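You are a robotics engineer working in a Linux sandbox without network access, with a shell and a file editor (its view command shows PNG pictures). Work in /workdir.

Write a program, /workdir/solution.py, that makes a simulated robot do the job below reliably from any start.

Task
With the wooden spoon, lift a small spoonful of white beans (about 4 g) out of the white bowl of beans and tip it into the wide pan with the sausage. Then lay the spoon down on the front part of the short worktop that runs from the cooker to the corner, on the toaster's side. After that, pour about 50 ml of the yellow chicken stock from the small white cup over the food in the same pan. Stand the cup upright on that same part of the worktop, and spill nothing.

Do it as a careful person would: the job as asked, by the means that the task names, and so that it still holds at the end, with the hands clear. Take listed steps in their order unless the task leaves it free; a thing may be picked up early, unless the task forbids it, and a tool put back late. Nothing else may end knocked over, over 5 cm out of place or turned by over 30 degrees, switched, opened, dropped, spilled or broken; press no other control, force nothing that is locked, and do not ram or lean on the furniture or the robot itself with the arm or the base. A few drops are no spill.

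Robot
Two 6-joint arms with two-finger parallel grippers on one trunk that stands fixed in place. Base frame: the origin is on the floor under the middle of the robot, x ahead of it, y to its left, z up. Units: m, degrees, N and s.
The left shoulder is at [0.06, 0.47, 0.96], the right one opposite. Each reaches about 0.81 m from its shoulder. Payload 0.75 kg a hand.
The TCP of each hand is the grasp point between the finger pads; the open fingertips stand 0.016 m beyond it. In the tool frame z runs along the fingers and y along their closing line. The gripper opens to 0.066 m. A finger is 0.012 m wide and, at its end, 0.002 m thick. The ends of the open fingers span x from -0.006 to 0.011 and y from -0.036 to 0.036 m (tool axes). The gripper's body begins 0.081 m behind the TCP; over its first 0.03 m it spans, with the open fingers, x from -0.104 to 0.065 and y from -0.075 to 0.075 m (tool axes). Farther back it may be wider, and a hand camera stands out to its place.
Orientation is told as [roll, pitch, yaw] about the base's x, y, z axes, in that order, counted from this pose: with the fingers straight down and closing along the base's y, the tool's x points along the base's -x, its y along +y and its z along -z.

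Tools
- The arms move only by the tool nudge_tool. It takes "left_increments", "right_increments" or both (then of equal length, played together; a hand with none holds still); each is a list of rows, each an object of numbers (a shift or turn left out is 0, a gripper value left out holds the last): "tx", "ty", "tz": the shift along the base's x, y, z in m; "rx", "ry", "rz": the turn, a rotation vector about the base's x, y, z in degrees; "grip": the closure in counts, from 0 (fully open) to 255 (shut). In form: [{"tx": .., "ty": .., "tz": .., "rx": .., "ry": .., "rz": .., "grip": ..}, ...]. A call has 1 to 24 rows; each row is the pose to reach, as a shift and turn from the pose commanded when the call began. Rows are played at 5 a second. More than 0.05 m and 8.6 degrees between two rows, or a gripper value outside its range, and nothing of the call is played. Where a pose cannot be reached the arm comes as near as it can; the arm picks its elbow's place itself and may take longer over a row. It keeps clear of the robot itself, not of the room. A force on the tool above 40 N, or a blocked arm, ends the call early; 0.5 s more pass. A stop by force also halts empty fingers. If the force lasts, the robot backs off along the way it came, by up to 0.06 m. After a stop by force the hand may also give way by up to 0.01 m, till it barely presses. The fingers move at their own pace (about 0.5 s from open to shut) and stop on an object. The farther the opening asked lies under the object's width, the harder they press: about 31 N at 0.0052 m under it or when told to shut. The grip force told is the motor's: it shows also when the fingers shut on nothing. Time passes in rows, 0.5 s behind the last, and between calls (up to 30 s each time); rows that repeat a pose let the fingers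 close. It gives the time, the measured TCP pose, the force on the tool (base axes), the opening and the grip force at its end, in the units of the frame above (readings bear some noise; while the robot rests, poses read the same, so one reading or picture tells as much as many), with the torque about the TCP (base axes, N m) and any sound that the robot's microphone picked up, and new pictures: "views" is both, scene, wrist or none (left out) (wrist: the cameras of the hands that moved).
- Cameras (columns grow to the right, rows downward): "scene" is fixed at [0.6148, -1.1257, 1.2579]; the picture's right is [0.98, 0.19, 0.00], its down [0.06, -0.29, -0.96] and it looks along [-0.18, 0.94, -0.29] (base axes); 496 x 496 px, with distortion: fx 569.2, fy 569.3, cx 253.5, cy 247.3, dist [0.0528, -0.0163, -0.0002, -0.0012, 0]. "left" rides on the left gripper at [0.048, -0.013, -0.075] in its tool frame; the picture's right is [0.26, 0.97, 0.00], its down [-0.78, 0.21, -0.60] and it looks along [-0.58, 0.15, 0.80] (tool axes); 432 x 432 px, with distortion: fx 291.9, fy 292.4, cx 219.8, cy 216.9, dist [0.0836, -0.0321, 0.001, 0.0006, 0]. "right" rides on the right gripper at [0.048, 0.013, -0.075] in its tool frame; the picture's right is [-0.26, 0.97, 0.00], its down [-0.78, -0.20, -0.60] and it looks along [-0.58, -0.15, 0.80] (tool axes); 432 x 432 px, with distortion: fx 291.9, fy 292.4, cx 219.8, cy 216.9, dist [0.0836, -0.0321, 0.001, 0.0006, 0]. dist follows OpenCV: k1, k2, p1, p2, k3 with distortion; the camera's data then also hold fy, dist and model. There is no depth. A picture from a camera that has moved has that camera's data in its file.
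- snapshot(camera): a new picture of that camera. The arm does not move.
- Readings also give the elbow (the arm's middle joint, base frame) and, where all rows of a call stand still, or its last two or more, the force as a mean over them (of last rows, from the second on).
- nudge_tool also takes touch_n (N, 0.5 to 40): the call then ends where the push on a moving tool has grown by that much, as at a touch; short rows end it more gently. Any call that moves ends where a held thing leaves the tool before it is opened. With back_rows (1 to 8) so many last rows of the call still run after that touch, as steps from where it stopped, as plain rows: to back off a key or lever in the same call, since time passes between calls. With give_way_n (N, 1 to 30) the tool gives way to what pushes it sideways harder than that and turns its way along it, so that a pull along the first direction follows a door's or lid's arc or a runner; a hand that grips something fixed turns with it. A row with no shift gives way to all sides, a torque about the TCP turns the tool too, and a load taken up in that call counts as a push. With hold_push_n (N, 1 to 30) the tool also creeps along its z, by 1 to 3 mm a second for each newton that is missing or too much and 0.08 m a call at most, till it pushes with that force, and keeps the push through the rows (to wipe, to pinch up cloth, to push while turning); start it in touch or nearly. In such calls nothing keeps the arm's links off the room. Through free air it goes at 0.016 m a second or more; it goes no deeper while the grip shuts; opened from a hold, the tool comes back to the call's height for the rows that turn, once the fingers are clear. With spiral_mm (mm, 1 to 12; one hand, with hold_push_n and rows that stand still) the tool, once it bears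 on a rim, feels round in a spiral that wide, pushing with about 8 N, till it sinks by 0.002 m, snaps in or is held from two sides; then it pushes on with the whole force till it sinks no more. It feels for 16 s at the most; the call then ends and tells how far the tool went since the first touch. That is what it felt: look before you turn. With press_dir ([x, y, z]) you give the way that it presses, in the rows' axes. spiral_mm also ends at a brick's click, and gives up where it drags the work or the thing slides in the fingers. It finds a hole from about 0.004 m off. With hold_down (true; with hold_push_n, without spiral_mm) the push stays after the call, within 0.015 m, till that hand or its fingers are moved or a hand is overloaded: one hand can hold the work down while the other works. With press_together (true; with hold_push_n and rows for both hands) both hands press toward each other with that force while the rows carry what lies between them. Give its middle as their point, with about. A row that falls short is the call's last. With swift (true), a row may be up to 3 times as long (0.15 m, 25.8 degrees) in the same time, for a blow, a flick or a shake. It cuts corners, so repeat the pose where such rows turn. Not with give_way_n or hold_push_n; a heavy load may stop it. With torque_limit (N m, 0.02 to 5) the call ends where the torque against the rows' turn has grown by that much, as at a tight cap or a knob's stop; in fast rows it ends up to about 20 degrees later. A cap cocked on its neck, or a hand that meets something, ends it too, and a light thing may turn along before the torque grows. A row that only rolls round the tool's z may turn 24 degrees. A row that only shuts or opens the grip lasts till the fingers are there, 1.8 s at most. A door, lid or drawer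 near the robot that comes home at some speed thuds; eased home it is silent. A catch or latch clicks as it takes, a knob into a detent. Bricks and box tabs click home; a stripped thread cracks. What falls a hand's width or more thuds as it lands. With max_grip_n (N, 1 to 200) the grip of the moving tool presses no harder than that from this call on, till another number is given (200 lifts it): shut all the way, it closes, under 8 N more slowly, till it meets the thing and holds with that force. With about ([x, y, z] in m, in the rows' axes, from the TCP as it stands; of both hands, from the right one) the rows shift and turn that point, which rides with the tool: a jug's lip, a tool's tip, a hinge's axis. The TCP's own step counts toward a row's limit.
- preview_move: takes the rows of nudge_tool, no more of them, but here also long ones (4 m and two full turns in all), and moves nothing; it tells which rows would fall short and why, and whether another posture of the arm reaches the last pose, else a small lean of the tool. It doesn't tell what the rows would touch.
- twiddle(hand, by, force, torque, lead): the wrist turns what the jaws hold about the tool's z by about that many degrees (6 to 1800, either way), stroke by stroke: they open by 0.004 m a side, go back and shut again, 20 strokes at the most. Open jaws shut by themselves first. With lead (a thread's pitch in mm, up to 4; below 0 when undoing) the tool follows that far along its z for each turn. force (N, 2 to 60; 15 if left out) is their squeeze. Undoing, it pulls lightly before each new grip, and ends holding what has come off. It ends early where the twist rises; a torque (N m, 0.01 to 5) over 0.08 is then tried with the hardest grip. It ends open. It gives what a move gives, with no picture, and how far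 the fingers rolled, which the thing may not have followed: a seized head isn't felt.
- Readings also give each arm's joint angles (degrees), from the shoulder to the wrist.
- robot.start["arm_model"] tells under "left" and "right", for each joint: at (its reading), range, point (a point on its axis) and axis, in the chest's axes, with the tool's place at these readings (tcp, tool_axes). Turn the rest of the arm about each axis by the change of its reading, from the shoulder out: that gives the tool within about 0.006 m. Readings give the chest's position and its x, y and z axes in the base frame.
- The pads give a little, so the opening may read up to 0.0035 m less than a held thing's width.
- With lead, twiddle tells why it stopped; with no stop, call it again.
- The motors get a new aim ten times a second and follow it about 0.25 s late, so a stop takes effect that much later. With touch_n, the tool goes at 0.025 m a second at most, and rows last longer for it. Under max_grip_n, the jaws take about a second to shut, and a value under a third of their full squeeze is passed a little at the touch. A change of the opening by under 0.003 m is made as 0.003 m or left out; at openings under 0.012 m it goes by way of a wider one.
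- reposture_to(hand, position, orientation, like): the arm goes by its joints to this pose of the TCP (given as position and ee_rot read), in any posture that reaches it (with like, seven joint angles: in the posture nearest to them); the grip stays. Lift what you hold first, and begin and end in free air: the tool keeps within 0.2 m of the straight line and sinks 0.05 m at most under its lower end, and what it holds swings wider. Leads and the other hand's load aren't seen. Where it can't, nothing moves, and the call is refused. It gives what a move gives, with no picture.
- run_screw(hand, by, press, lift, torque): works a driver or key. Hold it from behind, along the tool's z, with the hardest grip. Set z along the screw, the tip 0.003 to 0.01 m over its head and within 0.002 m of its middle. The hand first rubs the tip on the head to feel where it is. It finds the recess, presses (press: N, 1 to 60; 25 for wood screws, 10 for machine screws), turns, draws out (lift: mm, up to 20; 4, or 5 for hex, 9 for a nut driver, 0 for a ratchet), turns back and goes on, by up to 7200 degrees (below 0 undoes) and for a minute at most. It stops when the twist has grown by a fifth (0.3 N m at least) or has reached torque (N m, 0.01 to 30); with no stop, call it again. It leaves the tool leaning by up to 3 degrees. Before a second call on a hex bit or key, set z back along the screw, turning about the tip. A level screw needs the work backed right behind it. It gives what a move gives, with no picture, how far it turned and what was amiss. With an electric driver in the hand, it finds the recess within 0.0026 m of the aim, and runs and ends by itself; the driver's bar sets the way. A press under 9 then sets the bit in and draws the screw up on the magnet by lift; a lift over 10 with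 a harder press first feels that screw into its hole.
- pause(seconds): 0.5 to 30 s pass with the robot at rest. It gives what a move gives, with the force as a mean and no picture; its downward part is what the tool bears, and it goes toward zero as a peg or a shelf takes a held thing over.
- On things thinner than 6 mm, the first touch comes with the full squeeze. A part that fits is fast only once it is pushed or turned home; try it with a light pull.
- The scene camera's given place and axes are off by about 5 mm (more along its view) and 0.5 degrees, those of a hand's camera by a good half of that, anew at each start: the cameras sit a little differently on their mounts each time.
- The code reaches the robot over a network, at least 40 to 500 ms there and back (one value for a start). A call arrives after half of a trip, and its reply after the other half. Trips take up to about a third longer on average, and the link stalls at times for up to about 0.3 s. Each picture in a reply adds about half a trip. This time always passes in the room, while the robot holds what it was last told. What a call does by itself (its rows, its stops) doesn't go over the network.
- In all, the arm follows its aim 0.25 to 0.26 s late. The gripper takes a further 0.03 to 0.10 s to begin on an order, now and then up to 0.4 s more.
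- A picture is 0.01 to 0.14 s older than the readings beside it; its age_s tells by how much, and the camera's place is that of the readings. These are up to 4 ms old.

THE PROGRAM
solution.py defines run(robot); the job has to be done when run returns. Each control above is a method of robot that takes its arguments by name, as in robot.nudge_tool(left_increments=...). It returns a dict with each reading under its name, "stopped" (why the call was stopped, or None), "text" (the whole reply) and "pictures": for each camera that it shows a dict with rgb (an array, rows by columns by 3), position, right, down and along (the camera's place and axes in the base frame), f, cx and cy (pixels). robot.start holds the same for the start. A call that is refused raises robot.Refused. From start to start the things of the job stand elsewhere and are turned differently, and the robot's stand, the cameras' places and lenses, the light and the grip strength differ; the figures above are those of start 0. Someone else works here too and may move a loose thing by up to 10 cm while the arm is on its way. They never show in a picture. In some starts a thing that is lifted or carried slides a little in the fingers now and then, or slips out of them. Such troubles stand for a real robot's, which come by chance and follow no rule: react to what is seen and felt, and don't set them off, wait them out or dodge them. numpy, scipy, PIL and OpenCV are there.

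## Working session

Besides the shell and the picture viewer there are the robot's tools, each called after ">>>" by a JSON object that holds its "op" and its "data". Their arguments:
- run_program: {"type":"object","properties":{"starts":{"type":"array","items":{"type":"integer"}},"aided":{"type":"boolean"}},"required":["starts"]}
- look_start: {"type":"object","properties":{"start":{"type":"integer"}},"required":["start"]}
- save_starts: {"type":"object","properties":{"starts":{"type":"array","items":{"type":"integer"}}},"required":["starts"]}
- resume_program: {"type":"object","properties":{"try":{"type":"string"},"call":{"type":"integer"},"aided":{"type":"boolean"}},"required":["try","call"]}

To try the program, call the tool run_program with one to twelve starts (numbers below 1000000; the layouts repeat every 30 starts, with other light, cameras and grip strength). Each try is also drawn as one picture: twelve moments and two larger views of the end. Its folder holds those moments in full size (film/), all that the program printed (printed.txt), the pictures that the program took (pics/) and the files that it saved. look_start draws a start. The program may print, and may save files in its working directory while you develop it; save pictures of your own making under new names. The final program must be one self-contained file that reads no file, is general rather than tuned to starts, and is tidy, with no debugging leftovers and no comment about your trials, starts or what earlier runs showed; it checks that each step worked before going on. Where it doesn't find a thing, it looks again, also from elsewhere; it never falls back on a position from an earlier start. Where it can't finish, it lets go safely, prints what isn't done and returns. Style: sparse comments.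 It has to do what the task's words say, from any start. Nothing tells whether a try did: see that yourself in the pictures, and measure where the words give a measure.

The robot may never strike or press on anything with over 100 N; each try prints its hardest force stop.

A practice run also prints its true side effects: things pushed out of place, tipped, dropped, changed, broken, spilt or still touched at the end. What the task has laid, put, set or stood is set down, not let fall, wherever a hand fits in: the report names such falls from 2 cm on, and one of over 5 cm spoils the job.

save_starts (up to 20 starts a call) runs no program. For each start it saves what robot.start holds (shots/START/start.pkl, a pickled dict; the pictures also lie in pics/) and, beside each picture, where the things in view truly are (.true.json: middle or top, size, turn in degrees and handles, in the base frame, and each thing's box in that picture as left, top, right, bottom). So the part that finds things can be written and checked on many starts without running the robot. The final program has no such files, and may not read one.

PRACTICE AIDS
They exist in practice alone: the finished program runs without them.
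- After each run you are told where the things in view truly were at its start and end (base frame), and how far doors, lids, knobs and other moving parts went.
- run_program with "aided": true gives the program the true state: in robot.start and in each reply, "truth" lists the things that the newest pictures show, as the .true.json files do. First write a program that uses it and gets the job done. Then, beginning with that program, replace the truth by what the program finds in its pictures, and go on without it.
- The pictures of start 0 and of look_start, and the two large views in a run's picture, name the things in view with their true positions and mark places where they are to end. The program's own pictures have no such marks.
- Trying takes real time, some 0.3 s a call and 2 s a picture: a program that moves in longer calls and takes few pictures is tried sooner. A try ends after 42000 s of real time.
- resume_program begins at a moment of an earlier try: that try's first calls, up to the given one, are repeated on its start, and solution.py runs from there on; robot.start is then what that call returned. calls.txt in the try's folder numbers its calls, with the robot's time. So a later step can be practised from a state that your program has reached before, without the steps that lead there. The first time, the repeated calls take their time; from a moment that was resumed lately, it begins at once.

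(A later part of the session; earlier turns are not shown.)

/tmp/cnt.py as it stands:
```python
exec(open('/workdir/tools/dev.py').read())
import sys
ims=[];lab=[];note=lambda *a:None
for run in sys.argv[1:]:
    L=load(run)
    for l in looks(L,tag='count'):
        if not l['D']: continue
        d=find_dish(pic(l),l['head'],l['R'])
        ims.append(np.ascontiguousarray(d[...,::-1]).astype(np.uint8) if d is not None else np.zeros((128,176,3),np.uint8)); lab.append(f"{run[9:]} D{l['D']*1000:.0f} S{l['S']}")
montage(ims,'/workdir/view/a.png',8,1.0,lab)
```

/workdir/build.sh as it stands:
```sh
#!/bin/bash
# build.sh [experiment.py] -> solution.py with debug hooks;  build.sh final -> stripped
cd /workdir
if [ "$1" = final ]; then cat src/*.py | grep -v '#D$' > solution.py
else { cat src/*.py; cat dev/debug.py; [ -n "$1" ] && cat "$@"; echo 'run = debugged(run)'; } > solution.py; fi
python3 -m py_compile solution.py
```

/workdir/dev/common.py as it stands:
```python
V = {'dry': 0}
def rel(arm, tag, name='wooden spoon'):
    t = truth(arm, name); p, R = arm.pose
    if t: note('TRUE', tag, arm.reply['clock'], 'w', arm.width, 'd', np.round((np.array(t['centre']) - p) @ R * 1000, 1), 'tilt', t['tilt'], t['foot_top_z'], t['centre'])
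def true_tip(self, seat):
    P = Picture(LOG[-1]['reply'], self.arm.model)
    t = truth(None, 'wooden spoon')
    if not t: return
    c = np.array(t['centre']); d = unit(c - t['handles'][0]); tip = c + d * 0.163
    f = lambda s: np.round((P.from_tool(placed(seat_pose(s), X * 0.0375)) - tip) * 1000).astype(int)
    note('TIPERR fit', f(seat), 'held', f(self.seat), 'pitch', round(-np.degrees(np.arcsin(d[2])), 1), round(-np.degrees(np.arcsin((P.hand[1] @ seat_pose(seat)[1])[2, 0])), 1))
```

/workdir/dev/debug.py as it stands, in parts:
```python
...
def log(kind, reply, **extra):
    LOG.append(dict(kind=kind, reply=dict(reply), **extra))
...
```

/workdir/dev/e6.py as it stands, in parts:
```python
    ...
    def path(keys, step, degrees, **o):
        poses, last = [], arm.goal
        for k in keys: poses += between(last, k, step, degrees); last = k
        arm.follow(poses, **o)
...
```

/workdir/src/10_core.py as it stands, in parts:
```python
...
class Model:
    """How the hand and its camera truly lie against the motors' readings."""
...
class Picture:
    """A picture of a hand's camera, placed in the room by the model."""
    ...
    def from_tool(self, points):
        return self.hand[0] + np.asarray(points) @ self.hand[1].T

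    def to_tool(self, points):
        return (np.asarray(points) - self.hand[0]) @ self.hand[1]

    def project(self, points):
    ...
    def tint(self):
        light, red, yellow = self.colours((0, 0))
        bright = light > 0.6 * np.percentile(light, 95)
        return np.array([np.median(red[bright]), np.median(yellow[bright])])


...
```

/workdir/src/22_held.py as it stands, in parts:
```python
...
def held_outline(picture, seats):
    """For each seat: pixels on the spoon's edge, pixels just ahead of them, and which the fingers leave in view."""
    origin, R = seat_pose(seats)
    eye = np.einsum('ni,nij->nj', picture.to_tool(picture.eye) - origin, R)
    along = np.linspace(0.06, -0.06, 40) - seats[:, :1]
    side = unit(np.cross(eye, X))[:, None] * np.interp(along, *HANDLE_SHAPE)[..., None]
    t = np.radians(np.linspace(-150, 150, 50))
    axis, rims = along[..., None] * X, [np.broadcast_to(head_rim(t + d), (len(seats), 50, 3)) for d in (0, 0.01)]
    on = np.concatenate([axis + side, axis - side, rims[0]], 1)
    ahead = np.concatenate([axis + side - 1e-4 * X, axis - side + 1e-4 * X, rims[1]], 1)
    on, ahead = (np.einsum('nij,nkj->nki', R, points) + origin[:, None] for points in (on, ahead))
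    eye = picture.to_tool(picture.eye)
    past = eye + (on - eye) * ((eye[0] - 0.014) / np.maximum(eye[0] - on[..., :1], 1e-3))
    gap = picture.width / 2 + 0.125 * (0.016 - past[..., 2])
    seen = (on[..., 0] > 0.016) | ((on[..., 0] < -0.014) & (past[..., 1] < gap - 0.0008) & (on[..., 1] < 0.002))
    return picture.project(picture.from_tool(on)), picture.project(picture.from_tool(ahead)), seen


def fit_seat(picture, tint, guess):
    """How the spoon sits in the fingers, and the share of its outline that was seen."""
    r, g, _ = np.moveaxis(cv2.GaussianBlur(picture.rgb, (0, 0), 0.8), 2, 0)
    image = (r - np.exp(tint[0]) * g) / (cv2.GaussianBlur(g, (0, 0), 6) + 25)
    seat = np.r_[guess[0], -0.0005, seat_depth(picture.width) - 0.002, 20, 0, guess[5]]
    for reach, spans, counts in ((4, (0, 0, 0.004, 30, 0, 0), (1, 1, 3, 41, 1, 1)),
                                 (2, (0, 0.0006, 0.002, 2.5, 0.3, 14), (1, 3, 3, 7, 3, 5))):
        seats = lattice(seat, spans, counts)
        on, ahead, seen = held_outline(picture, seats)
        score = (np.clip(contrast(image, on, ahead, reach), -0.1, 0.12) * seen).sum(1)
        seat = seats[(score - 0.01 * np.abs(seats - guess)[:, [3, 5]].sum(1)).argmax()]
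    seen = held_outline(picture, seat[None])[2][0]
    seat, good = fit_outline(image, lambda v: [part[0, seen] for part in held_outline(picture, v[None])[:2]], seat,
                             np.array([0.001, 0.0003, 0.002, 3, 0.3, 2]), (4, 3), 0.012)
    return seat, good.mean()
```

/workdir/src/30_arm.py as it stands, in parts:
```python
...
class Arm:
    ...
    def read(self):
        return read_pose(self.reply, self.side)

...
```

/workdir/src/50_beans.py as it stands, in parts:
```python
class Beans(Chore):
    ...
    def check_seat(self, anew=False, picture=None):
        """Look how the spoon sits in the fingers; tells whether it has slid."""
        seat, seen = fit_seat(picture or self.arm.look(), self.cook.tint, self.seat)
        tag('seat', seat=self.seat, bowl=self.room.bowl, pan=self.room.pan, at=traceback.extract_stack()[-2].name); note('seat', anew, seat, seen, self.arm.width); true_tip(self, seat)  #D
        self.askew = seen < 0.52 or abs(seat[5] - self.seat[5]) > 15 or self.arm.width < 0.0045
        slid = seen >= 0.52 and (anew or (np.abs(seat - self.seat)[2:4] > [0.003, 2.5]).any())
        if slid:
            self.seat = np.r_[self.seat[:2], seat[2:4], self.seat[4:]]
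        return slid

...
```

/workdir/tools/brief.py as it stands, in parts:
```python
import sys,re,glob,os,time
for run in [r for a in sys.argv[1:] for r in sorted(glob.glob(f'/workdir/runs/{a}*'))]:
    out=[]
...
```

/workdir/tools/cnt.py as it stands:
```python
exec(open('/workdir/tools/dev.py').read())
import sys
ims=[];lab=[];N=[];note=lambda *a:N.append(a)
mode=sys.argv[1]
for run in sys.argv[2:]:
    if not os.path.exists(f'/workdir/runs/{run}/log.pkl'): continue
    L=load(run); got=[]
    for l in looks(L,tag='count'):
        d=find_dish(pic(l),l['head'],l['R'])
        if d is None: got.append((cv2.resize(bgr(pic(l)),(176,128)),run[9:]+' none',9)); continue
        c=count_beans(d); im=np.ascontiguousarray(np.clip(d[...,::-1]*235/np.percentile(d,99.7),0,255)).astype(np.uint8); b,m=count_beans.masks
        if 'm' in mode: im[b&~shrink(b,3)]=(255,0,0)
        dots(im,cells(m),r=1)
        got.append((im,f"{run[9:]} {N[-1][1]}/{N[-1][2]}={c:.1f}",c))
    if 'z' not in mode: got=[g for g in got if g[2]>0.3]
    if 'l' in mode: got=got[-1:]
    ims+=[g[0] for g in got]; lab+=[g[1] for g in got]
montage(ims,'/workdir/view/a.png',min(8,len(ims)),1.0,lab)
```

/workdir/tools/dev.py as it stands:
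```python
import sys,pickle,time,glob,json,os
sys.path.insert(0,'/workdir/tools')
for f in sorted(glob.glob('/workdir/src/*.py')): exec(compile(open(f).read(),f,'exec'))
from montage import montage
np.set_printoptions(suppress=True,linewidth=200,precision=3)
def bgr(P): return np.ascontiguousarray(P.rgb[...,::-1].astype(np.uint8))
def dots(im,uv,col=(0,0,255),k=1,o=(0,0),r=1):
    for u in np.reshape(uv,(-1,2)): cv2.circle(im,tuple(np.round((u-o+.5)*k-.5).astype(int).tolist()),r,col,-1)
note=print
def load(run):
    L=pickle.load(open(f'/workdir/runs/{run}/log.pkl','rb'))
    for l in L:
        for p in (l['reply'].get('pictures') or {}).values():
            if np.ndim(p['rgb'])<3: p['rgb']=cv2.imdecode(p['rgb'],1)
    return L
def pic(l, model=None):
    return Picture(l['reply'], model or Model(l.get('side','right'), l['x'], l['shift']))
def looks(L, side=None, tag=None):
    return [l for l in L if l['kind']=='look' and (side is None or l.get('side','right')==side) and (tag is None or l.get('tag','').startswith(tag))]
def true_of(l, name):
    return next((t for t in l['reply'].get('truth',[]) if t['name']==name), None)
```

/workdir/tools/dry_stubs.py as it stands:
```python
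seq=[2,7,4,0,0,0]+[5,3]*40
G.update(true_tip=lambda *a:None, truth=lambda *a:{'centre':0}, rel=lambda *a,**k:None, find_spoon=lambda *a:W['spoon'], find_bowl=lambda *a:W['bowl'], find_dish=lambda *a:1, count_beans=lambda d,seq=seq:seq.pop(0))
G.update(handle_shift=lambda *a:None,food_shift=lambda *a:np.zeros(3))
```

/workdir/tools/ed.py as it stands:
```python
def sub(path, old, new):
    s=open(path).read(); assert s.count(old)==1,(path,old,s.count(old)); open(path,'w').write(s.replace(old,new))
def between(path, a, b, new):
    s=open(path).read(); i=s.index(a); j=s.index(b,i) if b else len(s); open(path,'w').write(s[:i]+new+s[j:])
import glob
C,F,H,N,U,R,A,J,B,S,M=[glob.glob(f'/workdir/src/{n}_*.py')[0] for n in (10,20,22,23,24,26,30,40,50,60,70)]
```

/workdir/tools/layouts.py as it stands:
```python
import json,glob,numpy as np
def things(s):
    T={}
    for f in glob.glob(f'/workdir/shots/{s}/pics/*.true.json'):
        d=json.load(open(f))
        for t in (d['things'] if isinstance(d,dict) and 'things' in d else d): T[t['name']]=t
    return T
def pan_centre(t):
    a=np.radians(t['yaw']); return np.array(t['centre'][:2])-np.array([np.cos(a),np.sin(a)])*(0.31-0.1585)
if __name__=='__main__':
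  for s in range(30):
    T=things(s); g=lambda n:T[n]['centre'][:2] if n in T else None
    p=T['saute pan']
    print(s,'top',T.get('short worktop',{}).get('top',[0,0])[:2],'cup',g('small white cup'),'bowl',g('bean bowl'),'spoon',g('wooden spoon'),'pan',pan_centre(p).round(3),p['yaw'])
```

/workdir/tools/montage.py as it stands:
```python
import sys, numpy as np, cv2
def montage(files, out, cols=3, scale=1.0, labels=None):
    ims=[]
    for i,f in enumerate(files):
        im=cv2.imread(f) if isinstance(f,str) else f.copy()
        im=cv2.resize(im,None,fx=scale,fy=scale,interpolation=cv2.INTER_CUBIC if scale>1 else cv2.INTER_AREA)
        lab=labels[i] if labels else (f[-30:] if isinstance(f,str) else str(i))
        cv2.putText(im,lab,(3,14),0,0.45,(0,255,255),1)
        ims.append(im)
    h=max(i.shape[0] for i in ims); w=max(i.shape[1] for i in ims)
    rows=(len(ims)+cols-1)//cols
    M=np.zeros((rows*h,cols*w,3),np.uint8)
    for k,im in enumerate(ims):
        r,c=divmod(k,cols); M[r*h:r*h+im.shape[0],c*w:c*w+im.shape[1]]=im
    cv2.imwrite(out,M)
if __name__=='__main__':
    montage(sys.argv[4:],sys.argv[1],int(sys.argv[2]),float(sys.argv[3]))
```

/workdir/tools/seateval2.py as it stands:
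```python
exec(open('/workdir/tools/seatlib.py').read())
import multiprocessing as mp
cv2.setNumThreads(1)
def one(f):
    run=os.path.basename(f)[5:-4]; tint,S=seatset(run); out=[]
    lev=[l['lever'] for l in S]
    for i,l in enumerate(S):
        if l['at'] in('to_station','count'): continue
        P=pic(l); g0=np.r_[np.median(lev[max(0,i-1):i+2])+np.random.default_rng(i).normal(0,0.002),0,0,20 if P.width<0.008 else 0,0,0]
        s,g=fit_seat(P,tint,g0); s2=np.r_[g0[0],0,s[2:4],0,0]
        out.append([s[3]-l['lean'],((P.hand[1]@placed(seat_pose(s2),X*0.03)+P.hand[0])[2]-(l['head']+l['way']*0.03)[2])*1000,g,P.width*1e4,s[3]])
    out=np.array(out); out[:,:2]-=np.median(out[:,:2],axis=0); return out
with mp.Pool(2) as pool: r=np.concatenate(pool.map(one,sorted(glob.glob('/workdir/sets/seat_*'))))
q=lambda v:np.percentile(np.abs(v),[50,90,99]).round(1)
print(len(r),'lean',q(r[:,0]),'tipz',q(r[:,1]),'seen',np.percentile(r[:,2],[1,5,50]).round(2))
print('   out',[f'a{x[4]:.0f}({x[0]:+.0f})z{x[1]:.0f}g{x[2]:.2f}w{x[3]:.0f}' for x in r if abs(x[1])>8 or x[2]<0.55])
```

View /workdir/view/a.png

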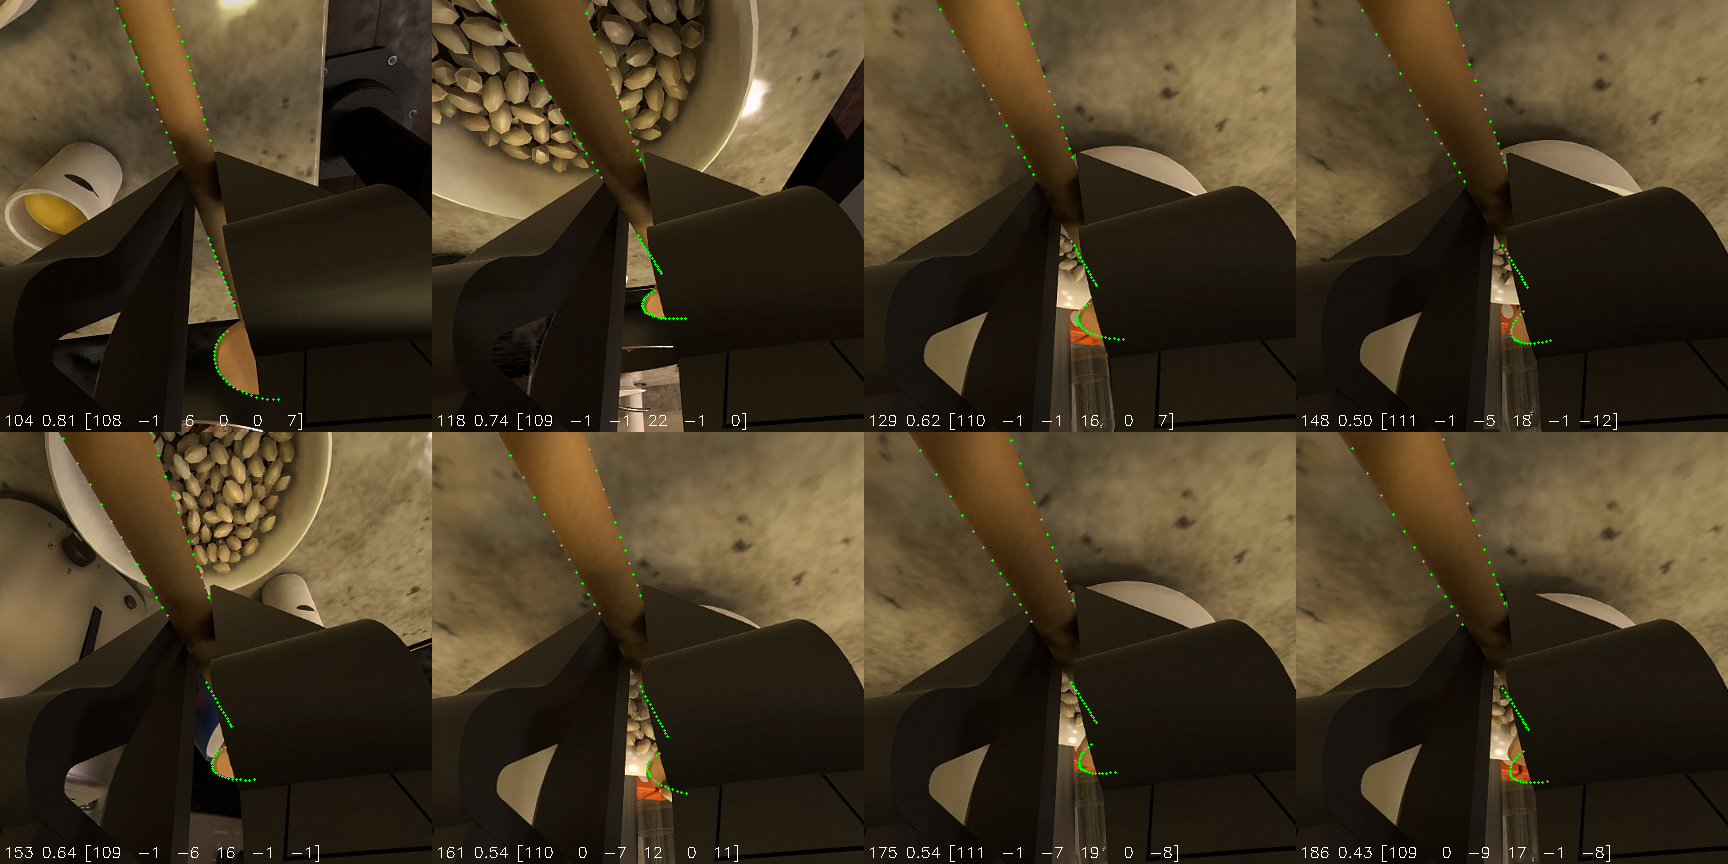

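```bash
cd /workdir && cat tools/seatlib.py; cat > /tmp/t.py <<'E'
exec(open('/workdir/tools/dev.py').read())
ims=[]
for run in ('030_start143','030_start122','030_start148','030_start136'):
  L=pickle.load(open(f'/workdir/runs/{run}/log.pkl','rb'))
  ls=[l for l in L if l.get('tag')=='seat']
  for l in (ls[0],ls[5]):
    p=l['reply']['pictures']['right']; p['rgb']=cv2.imdecode(p['rgb'],1); P=pic(l); eye=P.to_tool(P.eye); print(run,eye,P.width)
    o=np.array([170,140]); im=cv2.resize((255*(bgr(P)[140:432,170:300]/255)**0.6).astype(np.uint8),None,fx=1.8,fy=1.8)
    z=np.linspace(0.016,-0.06,40)
    for x0,col in ((0.011,(255,0,0)),(0.014,(0,255,0)),(0.018,(0,0,255)),(0.022,(0,255,255))):
        dots(im,P.project(P.from_tool(np.c_[x0+0*z,P.width/2+0.125*(0.016-z)-0.0008,z])),col,1.8,o)
    ims.append(im)
cv2.imwrite('/workdir/view/a.png',np.hstack(ims))
E
python3 /tmp/t.py
```

```text
exec(open('/workdir/tools/dev.py').read())
note=lambda *a:None
def seatset(run):
    tint,S=pickle.load(open(f'/workdir/sets/seat_{run}.pkl','rb'))
    for l in S:
        p=l['reply']['pictures']['right']; p['rgb']=cv2.imdecode(p['rgb'],1)
    return tint,S
030_start143 [ 0.049  0.015 -0.074] 0.0095
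030_start143 [ 0.049  0.015 -0.074] 0.0072
030_start122 [ 0.049  0.014 -0.078] 0.0092
030_start122 [ 0.05   0.014 -0.077] 0.0062
030_start148 [ 0.05   0.01  -0.071] 0.0091
030_start148 [ 0.05  0.01 -0.07] 0.0061
030_start136 [ 0.05   0.012 -0.072] 0.0092
030_start136 [ 0.05   0.011 -0.072] 0.0069
```

View /workdir/view/a.png

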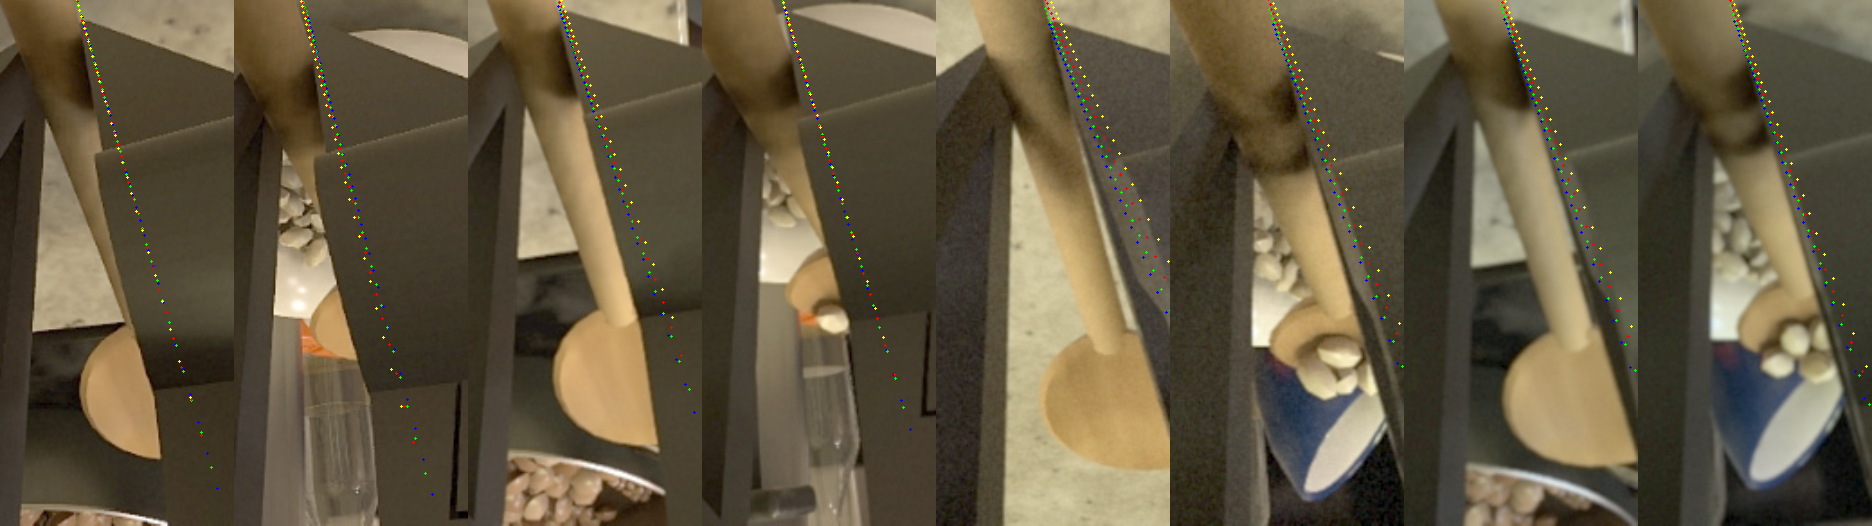

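```bash
cd /workdir && sed -i 's/for x0,col in ((0.011,(255,0,0)),(0.014,(0,255,0)),(0.018,(0,0,255)),(0.022,(0,255,255))):/for x0,k,col in ((0.018,0.1,(255,0,0)),(0.018,0.085,(0,255,0)),(0.022,0.09,(0,0,255))):/; s/0.125\*/k*/' /tmp/t.py; python3 /tmp/t.py >/dev/null
```

```text
(no output)
```

View /workdir/view/a.png

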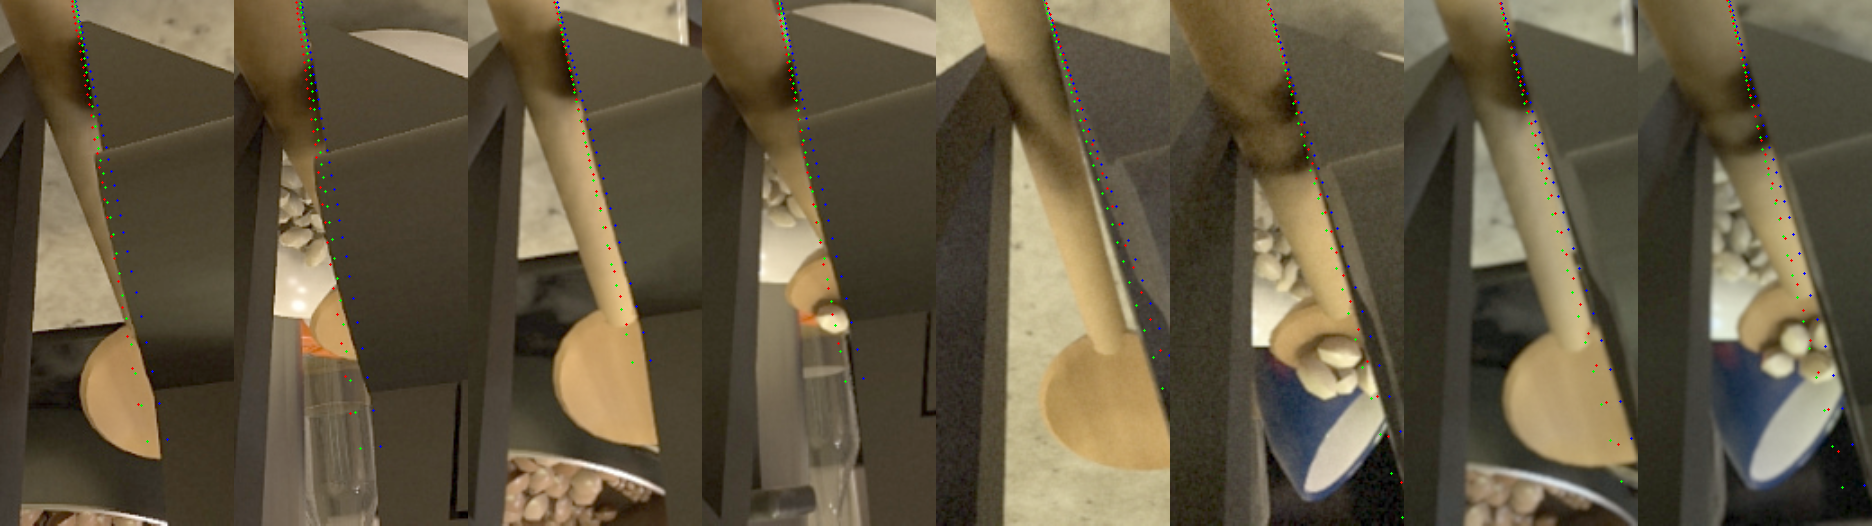

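```bash
cd /workdir && cat > /tmp/e.py <<'E'
exec(open('/workdir/tools/ed.py').read())
sub(H,"(eye[0] - 0.014)","(eye[0] - 0.021)"); sub(H,"0.125 * (0.016","0.092 * (0.016")
sub(H,"    return seat, good.mean()","    fit_seat.parts = [(good[m[seen]].sum(), m[seen].sum()) for m in ((np.arange(130) < 80) & (np.arange(130) % 40 > 20), np.arange(130) >= 80)]  #D\n    return seat, good.mean()")
E
python3 /tmp/e.py; cat > tools/seatstat.py <<'E'
exec(open('/workdir/tools/dev.py').read())
import multiprocessing as mp
note=lambda *a:None; cv2.setNumThreads(1)
def one(run):
    L=pickle.load(open(run+'/log.pkl','rb')); out=[]
    p=L[0]['reply']['pictures']['right']; p['rgb']=cv2.imdecode(p['rgb'],1); tint=Picture(L[0]['reply'],Model('right')).tint()
    for n,l in [(n,l) for n,l in enumerate(L) if l.get('tag')=='seat'][:70]:
        p=l['reply']['pictures']['right']; p['rgb']=cv2.imdecode(p['rgb'],1); P=pic(l)
        s,g=fit_seat(P,tint,l['seat']); (a,b),(c,d)=fit_seat.parts
        out.append((os.path.basename(run),n,l['at'],g,a/b,c,d,s[5]-l['seat'][5],s[3],s[2]*1000,P.width*1000))
    return out
with mp.Pool(2) as pool: R=sum(pool.map(one,[r for a in sys.argv[1:] for r in sorted(glob.glob(f'/workdir/runs/{a}*'))],1),[])
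pickle.dump(R,open('/tmp/seatstat.pkl','wb'))
for at in sorted({r[2] for r in R}):
    A=np.array([r[3:] for r in R if r[2]==at]); q=lambda v,p=(0,2,10,50):np.percentile(v,p).round(2)
    print(at,len(A),'all',q(A[:,0]),'rear',q(A[:,1]),'head',q(A[:,2]/np.maximum(A[:,3],1)),'n',q(A[:,3]),'roll',q(abs(A[:,4]),(50,90,98,100)))
print([f'{r[0][2:]}:{r[1]} {r[2]} g{r[3]:.2f} r{r[4]:.2f} h{r[5]}/{r[6]} roll{r[7]:.0f} lean{r[8]:.0f}'.replace('_start','.') for r in R if r[3]<0.6 or r[4]<0.7 or abs(r[7])>14][:60])
E
OMP_NUM_THREADS=1 python3 tools/seatstat.py 029 030; OMP_NUM_THREADS=1 python3 tools/seateval2.py
```

```text
reseat 86 all [0.68 0.72 0.75 0.82] rear [0.53 0.56 0.62 0.72] head [0.57 0.65 0.76 0.9 ] n [ 4.  13.5 19.5 24. ] roll [ 4.29  9.49 13.1  24.73]
scoop 178 all [0.46 0.66 0.7  0.79] rear [0.52 0.69 0.72 0.78] head [0.38 0.44 0.58 0.77] n [10.  12.  15.7 22. ] roll [ 4.14  9.76 15.88 20.57]
set_down 52 all [0.42 0.45 0.57 0.77] rear [0.07 0.38 0.53 0.75] head [0.43 0.58 0.71 0.85] n [16.   17.02 19.1  22.  ] roll [ 6.36 15.17 23.78 24.88]
shed 104 all [0.54 0.59 0.68 0.78] rear [0.66 0.69 0.72 0.78] head [0.14 0.22 0.39 0.67] n [13.   13.06 18.3  22.  ] roll [ 3.24 12.04 17.25 19.8 ]
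sight_bowl 129 all [0.44 0.66 0.72 0.81] rear [0.34 0.52 0.66 0.75] head [0.43 0.57 0.69 0.86] n [ 8.   14.56 17.   22.  ] roll [ 3.04  9.76 13.49 25.59]
take 27 all [0.72 0.73 0.76 0.83] rear [0.66 0.66 0.66 0.72] head [0.62 0.64 0.77 0.92] n [20.   20.52 23.6  26.  ] roll [ 2.18  9.15 14.   14.5 ]
['9.0:103 set_down g0.86 r0.87 h17/21 roll15 lean26', '9.0:106 set_down g0.92 r0.90 h19/21 roll15 lean27', '9.0:157 shed g0.71 r0.81 h8/22 roll20 lean18', '9.0:200 sight_bowl g0.66 r0.52 h18/20 roll13 lean36', '9.0:201 set_down g0.75 r0.65 h20/20 roll12 lean36', '9.0:204 set_down g0.68 r0.70 h17/20 roll15 lean38', '9.0:323 scoop g0.82 r0.84 h16/21 roll16 lean21', '9.0:328 scoop g0.81 r0.81 h16/22 roll16 lean15', '9.0:376 reseat g0.86 r0.69 h23/23 roll5 lean20', '9.0:481 set_down g0.59 r0.74 h16/21 roll3 lean26', '9.10:99 reseat g0.75 r0.69 h20/25 roll-5 lean20', '9.10:107 scoop g0.71 r0.71 h15/25 roll-17 lean25', '9.10:135 set_down g0.69 r0.56 h21/24 roll-8 lean22', '9.36:272 set_down g0.62 r0.53 h18/20 roll5 lean18', '9.45:42 take g0.84 r0.66 h23/23 roll4 lean1', '9.45:47 sight_bowl g0.80 r0.62 h22/24 roll5 lean1', '9.45:49 reseat g0.81 r0.59 h23/23 roll5 lean0', '9.45:72 sight_bowl g0.77 r0.69 h15/20 roll10 lean12', '9.45:100 take g0.79 r0.66 h21/24 roll12 lean0', '9.45:102 sight_bowl g0.80 r0.59 h22/23 roll9 lean0', '9.45:104 reseat g0.78 r0.56 h22/23 roll10 lean1', '9.45:160 shed g0.73 r0.69 h12/18 roll11 lean16', '9.45:179 scoop g0.70 r0.72 h14/20 roll14 lean17', '9.45:187 shed g0.68 r0.69 h9/18 roll4 lean18', '9.45:215 set_down g0.58 r0.59 h18/20 roll7 lean19', '9.46:41 sight_bowl g0.72 r0.53 h23/26 roll2 lean0', '9.46:43 reseat g0.83 r0.69 h24/26 roll1 lean0', '9.46:91 sight_bowl g0.69 r0.69 h18/26 roll3 lean15', '9.46:113 scoop g0.75 r0.69 h20/26 roll7 lean12', '9.46:123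 sight_bowl g0.67 r0.56 h17/26 roll7 lean12', '9.46:128 reseat g0.83 r0.69 h24/26 roll6 lean11', '9.46:147 scoop g0.68 r0.69 h17/26 roll-3 lean17', '9.46:184 set_down g0.57 r0.59 h21/26 roll7 lean14', '9.49:45 sight_bowl g0.78 r0.66 h21/26 roll2 lean0', '9.49:47 reseat g0.79 r0.66 h23/26 roll1 lean0', '9.49:58 reseat g0.81 r0.69 h22/26 roll1 lean21', '9.49:93 set_down g0.56 r0.66 h19/26 roll6 lean14', '9.84:39 take g0.78 r0.66 h21/26 roll1 lean0', '9.84:41 sight_bowl g0.72 r0.59 h20/26 roll6 lean-0', '9.84:43 reseat g0.79 r0.56 h25/26 roll3 lean-0', '9.84:52 reseat g0.72 r0.59 h20/25 roll0 lean21', '9.84:64 shed g0.81 r0.69 h22/26 roll5 lean15', '9.84:71 sight_bowl g0.76 r0.69 h22/25 roll3 lean15', '9.84:93 sight_bowl g0.83 r0.69 h24/25 roll1 lean13', '9.84:111 sight_bowl g0.72 r0.66 h16/25 roll1 lean11', '9.84:122 sight_bowl g0.65 r0.66 h16/26 roll3 lean11', '9.84:133 sight_bowl g0.73 r0.66 h19/25 roll9 lean10', '9.84:138 shed g0.80 r0.69 h22/25 roll2 lean11', '9.84:145 sight_bowl g0.78 r0.69 h21/26 roll2 lean11', '9.84:147 reseat g0.77 r0.59 h22/25 roll0 lean11', '9.84:158 reseat g0.73 r0.69 h19/25 roll1 lean21', '9.84:177 sight_bowl g0.82 r0.69 h23/25 roll2 lean16', '9.84:189 shed g0.82 r0.69 h22/25 roll3 lean11', '9.84:196 sight_bowl g0.78 r0.69 h23/26 roll4 lean11', '9.84:201 reseat g0.68 r0.53 h18/26 roll0 lean11', '9.84:208 reseat g0.75 r0.69 h22/25 roll7 lean20', '9.84:220 shed g0.77 r0.72 h18/25 roll15 lean13', '9.84:233 set_down g0.58 r0.56 h23/25 roll7 lean14', '9.85:56 reseat g0.82 r0.69 h26/26 roll1 lean-1', '9.85:98 sight_bowl g0.44 r0.34 h9/21 roll-10 lean44']
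307 lean [0.3 1.  4.4] tipz [ 1.2  3.5 11.1] seen [0.43 0.61 0.81]
   out ['a37(-5)z0g0.42w62', 'a20(+3)z-9g0.84w63', 'a46(+3)z-11g0.54w61', 'a45(-2)z5g0.46w60', 'a13(-29)z55g0.33w28', 'a30(-2)z2g0.45w23', 'a20(+3)z-11g0.77w70', 'a40(+2)z-8g0.72w62', 'a9(-45)z100g0.26w43', 'a23(-31)z73g0.18w46', 'a19(-0)z3g0.53w61']
```

```bash
cd /workdir && cat > /tmp/e.py <<'E'
exec(open('/workdir/tools/ed.py').read())
sub(B,"seen < 0.52 or abs(seat[5] - self.seat[5]) > 15","seen < 0.5 or abs(seat[5] - self.seat[5]) > (16 if anew or picture else 25)")
sub(B,"seen >= 0.52","seen >= 0.5")
E
python3 /tmp/e.py; grep -v '   err' runs/030_start148/notes.txt | cut -c1-130 | awk -F'[][]' '$2>=95 && $2<=195' | grep -v -E 'spoon|HOVER|bowl'; grep -B8 'no free way' runs/030_start143/notes.txt | cut -c1-200; python3 tools/cnt.py l 030_start12{0,1,2} 030_start13{5,6} 030_start14{5,8}
```

```text
[99] seat False [ 0.1097 -0.0004 -0.0139 31.6252 -0.3926  5.473 ] 0.8028169014084507 0.005
[100] EMPTY 0.012 50 -55
[104] seat False [ 0.11   -0.0007 -0.0135 31.183  -0.4229 13.2695] 0.6527777777777778 0.005
[104] rest 0.02 90 0.03
[106] seat False [ 0.1096 -0.0007 -0.0133 31.219  -0.6088 13.6532] 0.7777777777777778 0.005
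[117] seat True [ 0.1095 -0.0009 -0.0007 21.1762 -0.4727 25.4802] 0.8194444444444444 0.0074
[120] seat False [ 0.1102 -0.0008  0.0002 22.2314 -0.3963 22.0548] 0.7777777777777778 0.0074
[125] seat False [ 0.1116 -0.0005  0.0006 19.7871  0.3314 20.3303] 0.6111111111111112 0.0074
[126] EMPTY 0.012 50 -55
[130] seat False [ 0.1101 -0.0009  0.0002 19.2251 -0.2111 25.0188] 0.8356164383561644 0.0072
[130] RESET
[131] seat False [ 0.1092 -0.0007  0.0003 19.2527 -0.2061 25.3672] 0.8611111111111112 0.0072
[134] seat False [ 0.1104 -0.0009  0.0004 19.3824 -0.1133 24.9961] 0.8333333333333334 0.0072
[144] pinch 0.012 [0.11 0.   0.01 0.   0.   0.  ] 0.04
[157] seat True [ 0.1085 -0.0011  0.0112  2.7499 -0.4713 11.9934] 0.7534246575342466 0.0091
[159] seat False [ 0.1083 -0.001   0.0114  3.0391 -0.2126  6.6748] 0.8333333333333334 0.0091
[159] rest 0.02 90 0.03
[161] seat False [ 0.1092 -0.0009  0.0116  2.9862 -0.2137  4.1317] 0.8055555555555556 0.0091
[172] seat True [ 0.1095 -0.0013 -0.0061 20.4189 -0.5564  6.4262] 0.7638888888888888 0.0061
[175] seat False [ 0.1109 -0.0012 -0.0065 21.2764 -0.0694  3.5382] 0.8472222222222222 0.0061
[179] seat False [ 0.1092 -0.0011 -0.0064 18.2641 -0.2572  6.9717] 0.8055555555555556 0.0059
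[183] seat False [ 0.1087 -0.0011 -0.0065 18.6768 -0.3118  3.1385] 0.8194444444444444 0.0059
[186] dish [-0.016  0.003  0.014  0.541] 1.0
[186] beans 0 0.0
[186] COUNT True -2 30 0
[189] seat False [ 0.1097 -0.0009 -0.0136 17.725  -0.2912  5.5953] 0.8055555555555556 0.0043
[189] RESET
[190] seat False [ 0.1091 -0.0009 -0.0136 17.508  -0.1525  6.2714] 0.8055555555555556 0.0043
[193] seat False [ 0.1086 -0.0015 -0.0142 17.2189 -0.0768  9.5529] 0.7916666666666666 0.0042
[543] HOVER 0.02 46 60
[544]    err [0.6 1.3 2.1] [-0.4 -0.  -0.1] [20.0, -9.5, 4.9] 0.0072
[545]    err [0.  1.1 3.2] [-0.1 -0.5  0.7] [-22.3, 3.0, -10.7] 0.0072
[546] seat False [ 0.1109 -0.0002 -0.0046 23.4835  0.4202 14.9563] 0.5970149253731343 0.0072
[547]    err [-0.5  0.3  0.7] [-0.2  0.4  0.1] [-7.1, 2.1, -4.6] 0.0072
[549]    err [-0.9 -2.1 -2. ] [-0.1  0.2 -1. ] [18.4, -9.0, 0.9] 0.0072
[550] seat False [ 0.1103 -0.0003 -0.0076 41.3396 -0.5102 -2.9367] 0.578125 0.0072
[550] HOVER 0.02 46 60
[550] SETBACK there is no free way to carry the load [('serve', 1395), ('fill', 1359), ('empty', 1267), ('hover', 1239), ('carry', 1049), ('carry', 886)]
```

View /workdir/view/a.png

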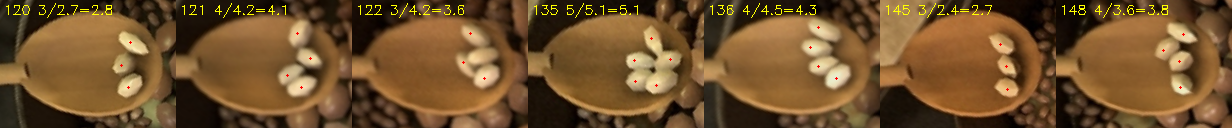

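View /workdir/runs/030_start145/film.png

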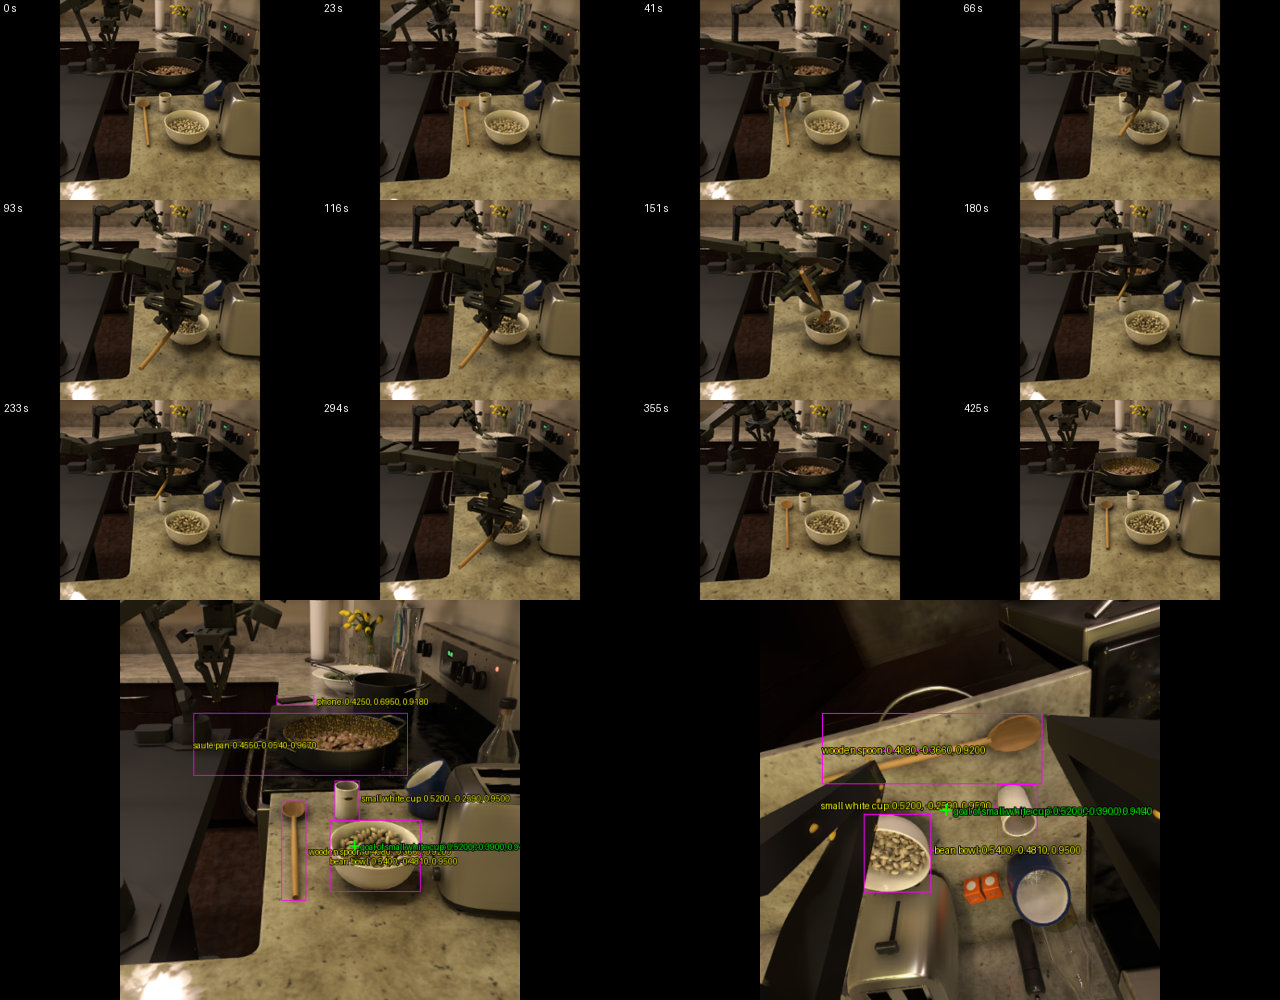

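```bash
cd /workdir && cat > tools/ends.py <<'E'
exec(open('/workdir/tools/dev.py').read())
ims=[];lab=[]
for run in [r for a in sys.argv[1:] for r in sorted(glob.glob(f'/workdir/runs/{a}*'))]:
    if not os.path.exists(run+'/log.pkl'): continue
    L=pickle.load(open(run+'/log.pkl','rb')); g=[l for l in L if l.get('tag')=='gauge']
    if not g: continue
    l=g[-1]; p=l['reply']['pictures']['right']; p['rgb']=cv2.imdecode(p['rgb'],1); ims.append(bgr(pic(l))[30:230,115:315]); lab.append(os.path.basename(run)[9:])
montage(ims,'/workdir/view/b.png',min(8,len(ims)) if len(ims)<9 else 6,1.0,lab)
E
python3 tools/ends.py 030; grep -v '   err' runs/030_start145/notes.txt | cut -c1-170 | tail -n 16
```

```text
[199] hold [ 0.0003 -0.0002  0.0029 55.7405 -0.3469] 0.6375
[199]    HOLD [ 0.0003 -0.0002  0.0021 54.9696  0.    ]
[201] hold [ 0.0004  0.0002  0.0022 55.3646 -0.2218] 0.675
[203] food 0.98 0.98 [0 0]
[204] hold [ 0.0002 -0.0001  0.0022 55.6386 -0.559 ] 0.625
[204] PLAN final 72.10898224006628 off 0.10198039027185571 heading -20.0 [np.float64(1.053), np.float64(1.037), np.float64(1.02)]
[207] hold [ 0.0003  0.0003  0.0021 55.0857 -0.0208] 0.7125
[209] hold [ 0.0003 -0.0004  0.0021 54.7172  0.3504] 0.7625
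[212] hold [ 0.0007 -0.0007  0.0028 54.9814  0.7146] 0.675
[212] stance 0.02 [ 0.523 -0.253  0.914] -72 [ 0.0003 -0.0002  0.0021 54.9696  0.    ]
[214] hold [ 0.0005 -0.0003  0.0022 55.4107  0.5046] 0.6375
[216] hold [-0.     -0.0002  0.0024 55.2786  0.3564] 0.6
[217] hold [ 0.0005 -0.0002  0.0019 58.2385 -0.4719] 0.5875
[222] headroom 0.0518 [ 0.5235 -0.2522  0.0526] 0.8833333333333333
[222] GAUGE [ 0.5225 -0.2522  0.914 ] 1.0 0.05257662973169591
[222] RESULT 52.0918864765762
```

View /workdir/view/b.png

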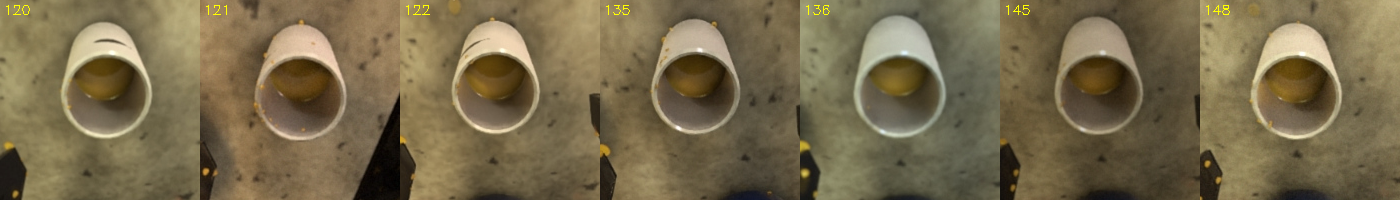

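```bash
cd /workdir && ./build.sh dev/common.py; OMP_NUM_THREADS=1 timeout 570 python3 tools/dry.py 'range(30)' '[0]' SETBACK; cp -r src src_bak_030
```

```text
30 runs 0 bad; rows 1033.0 calls 165.0
```

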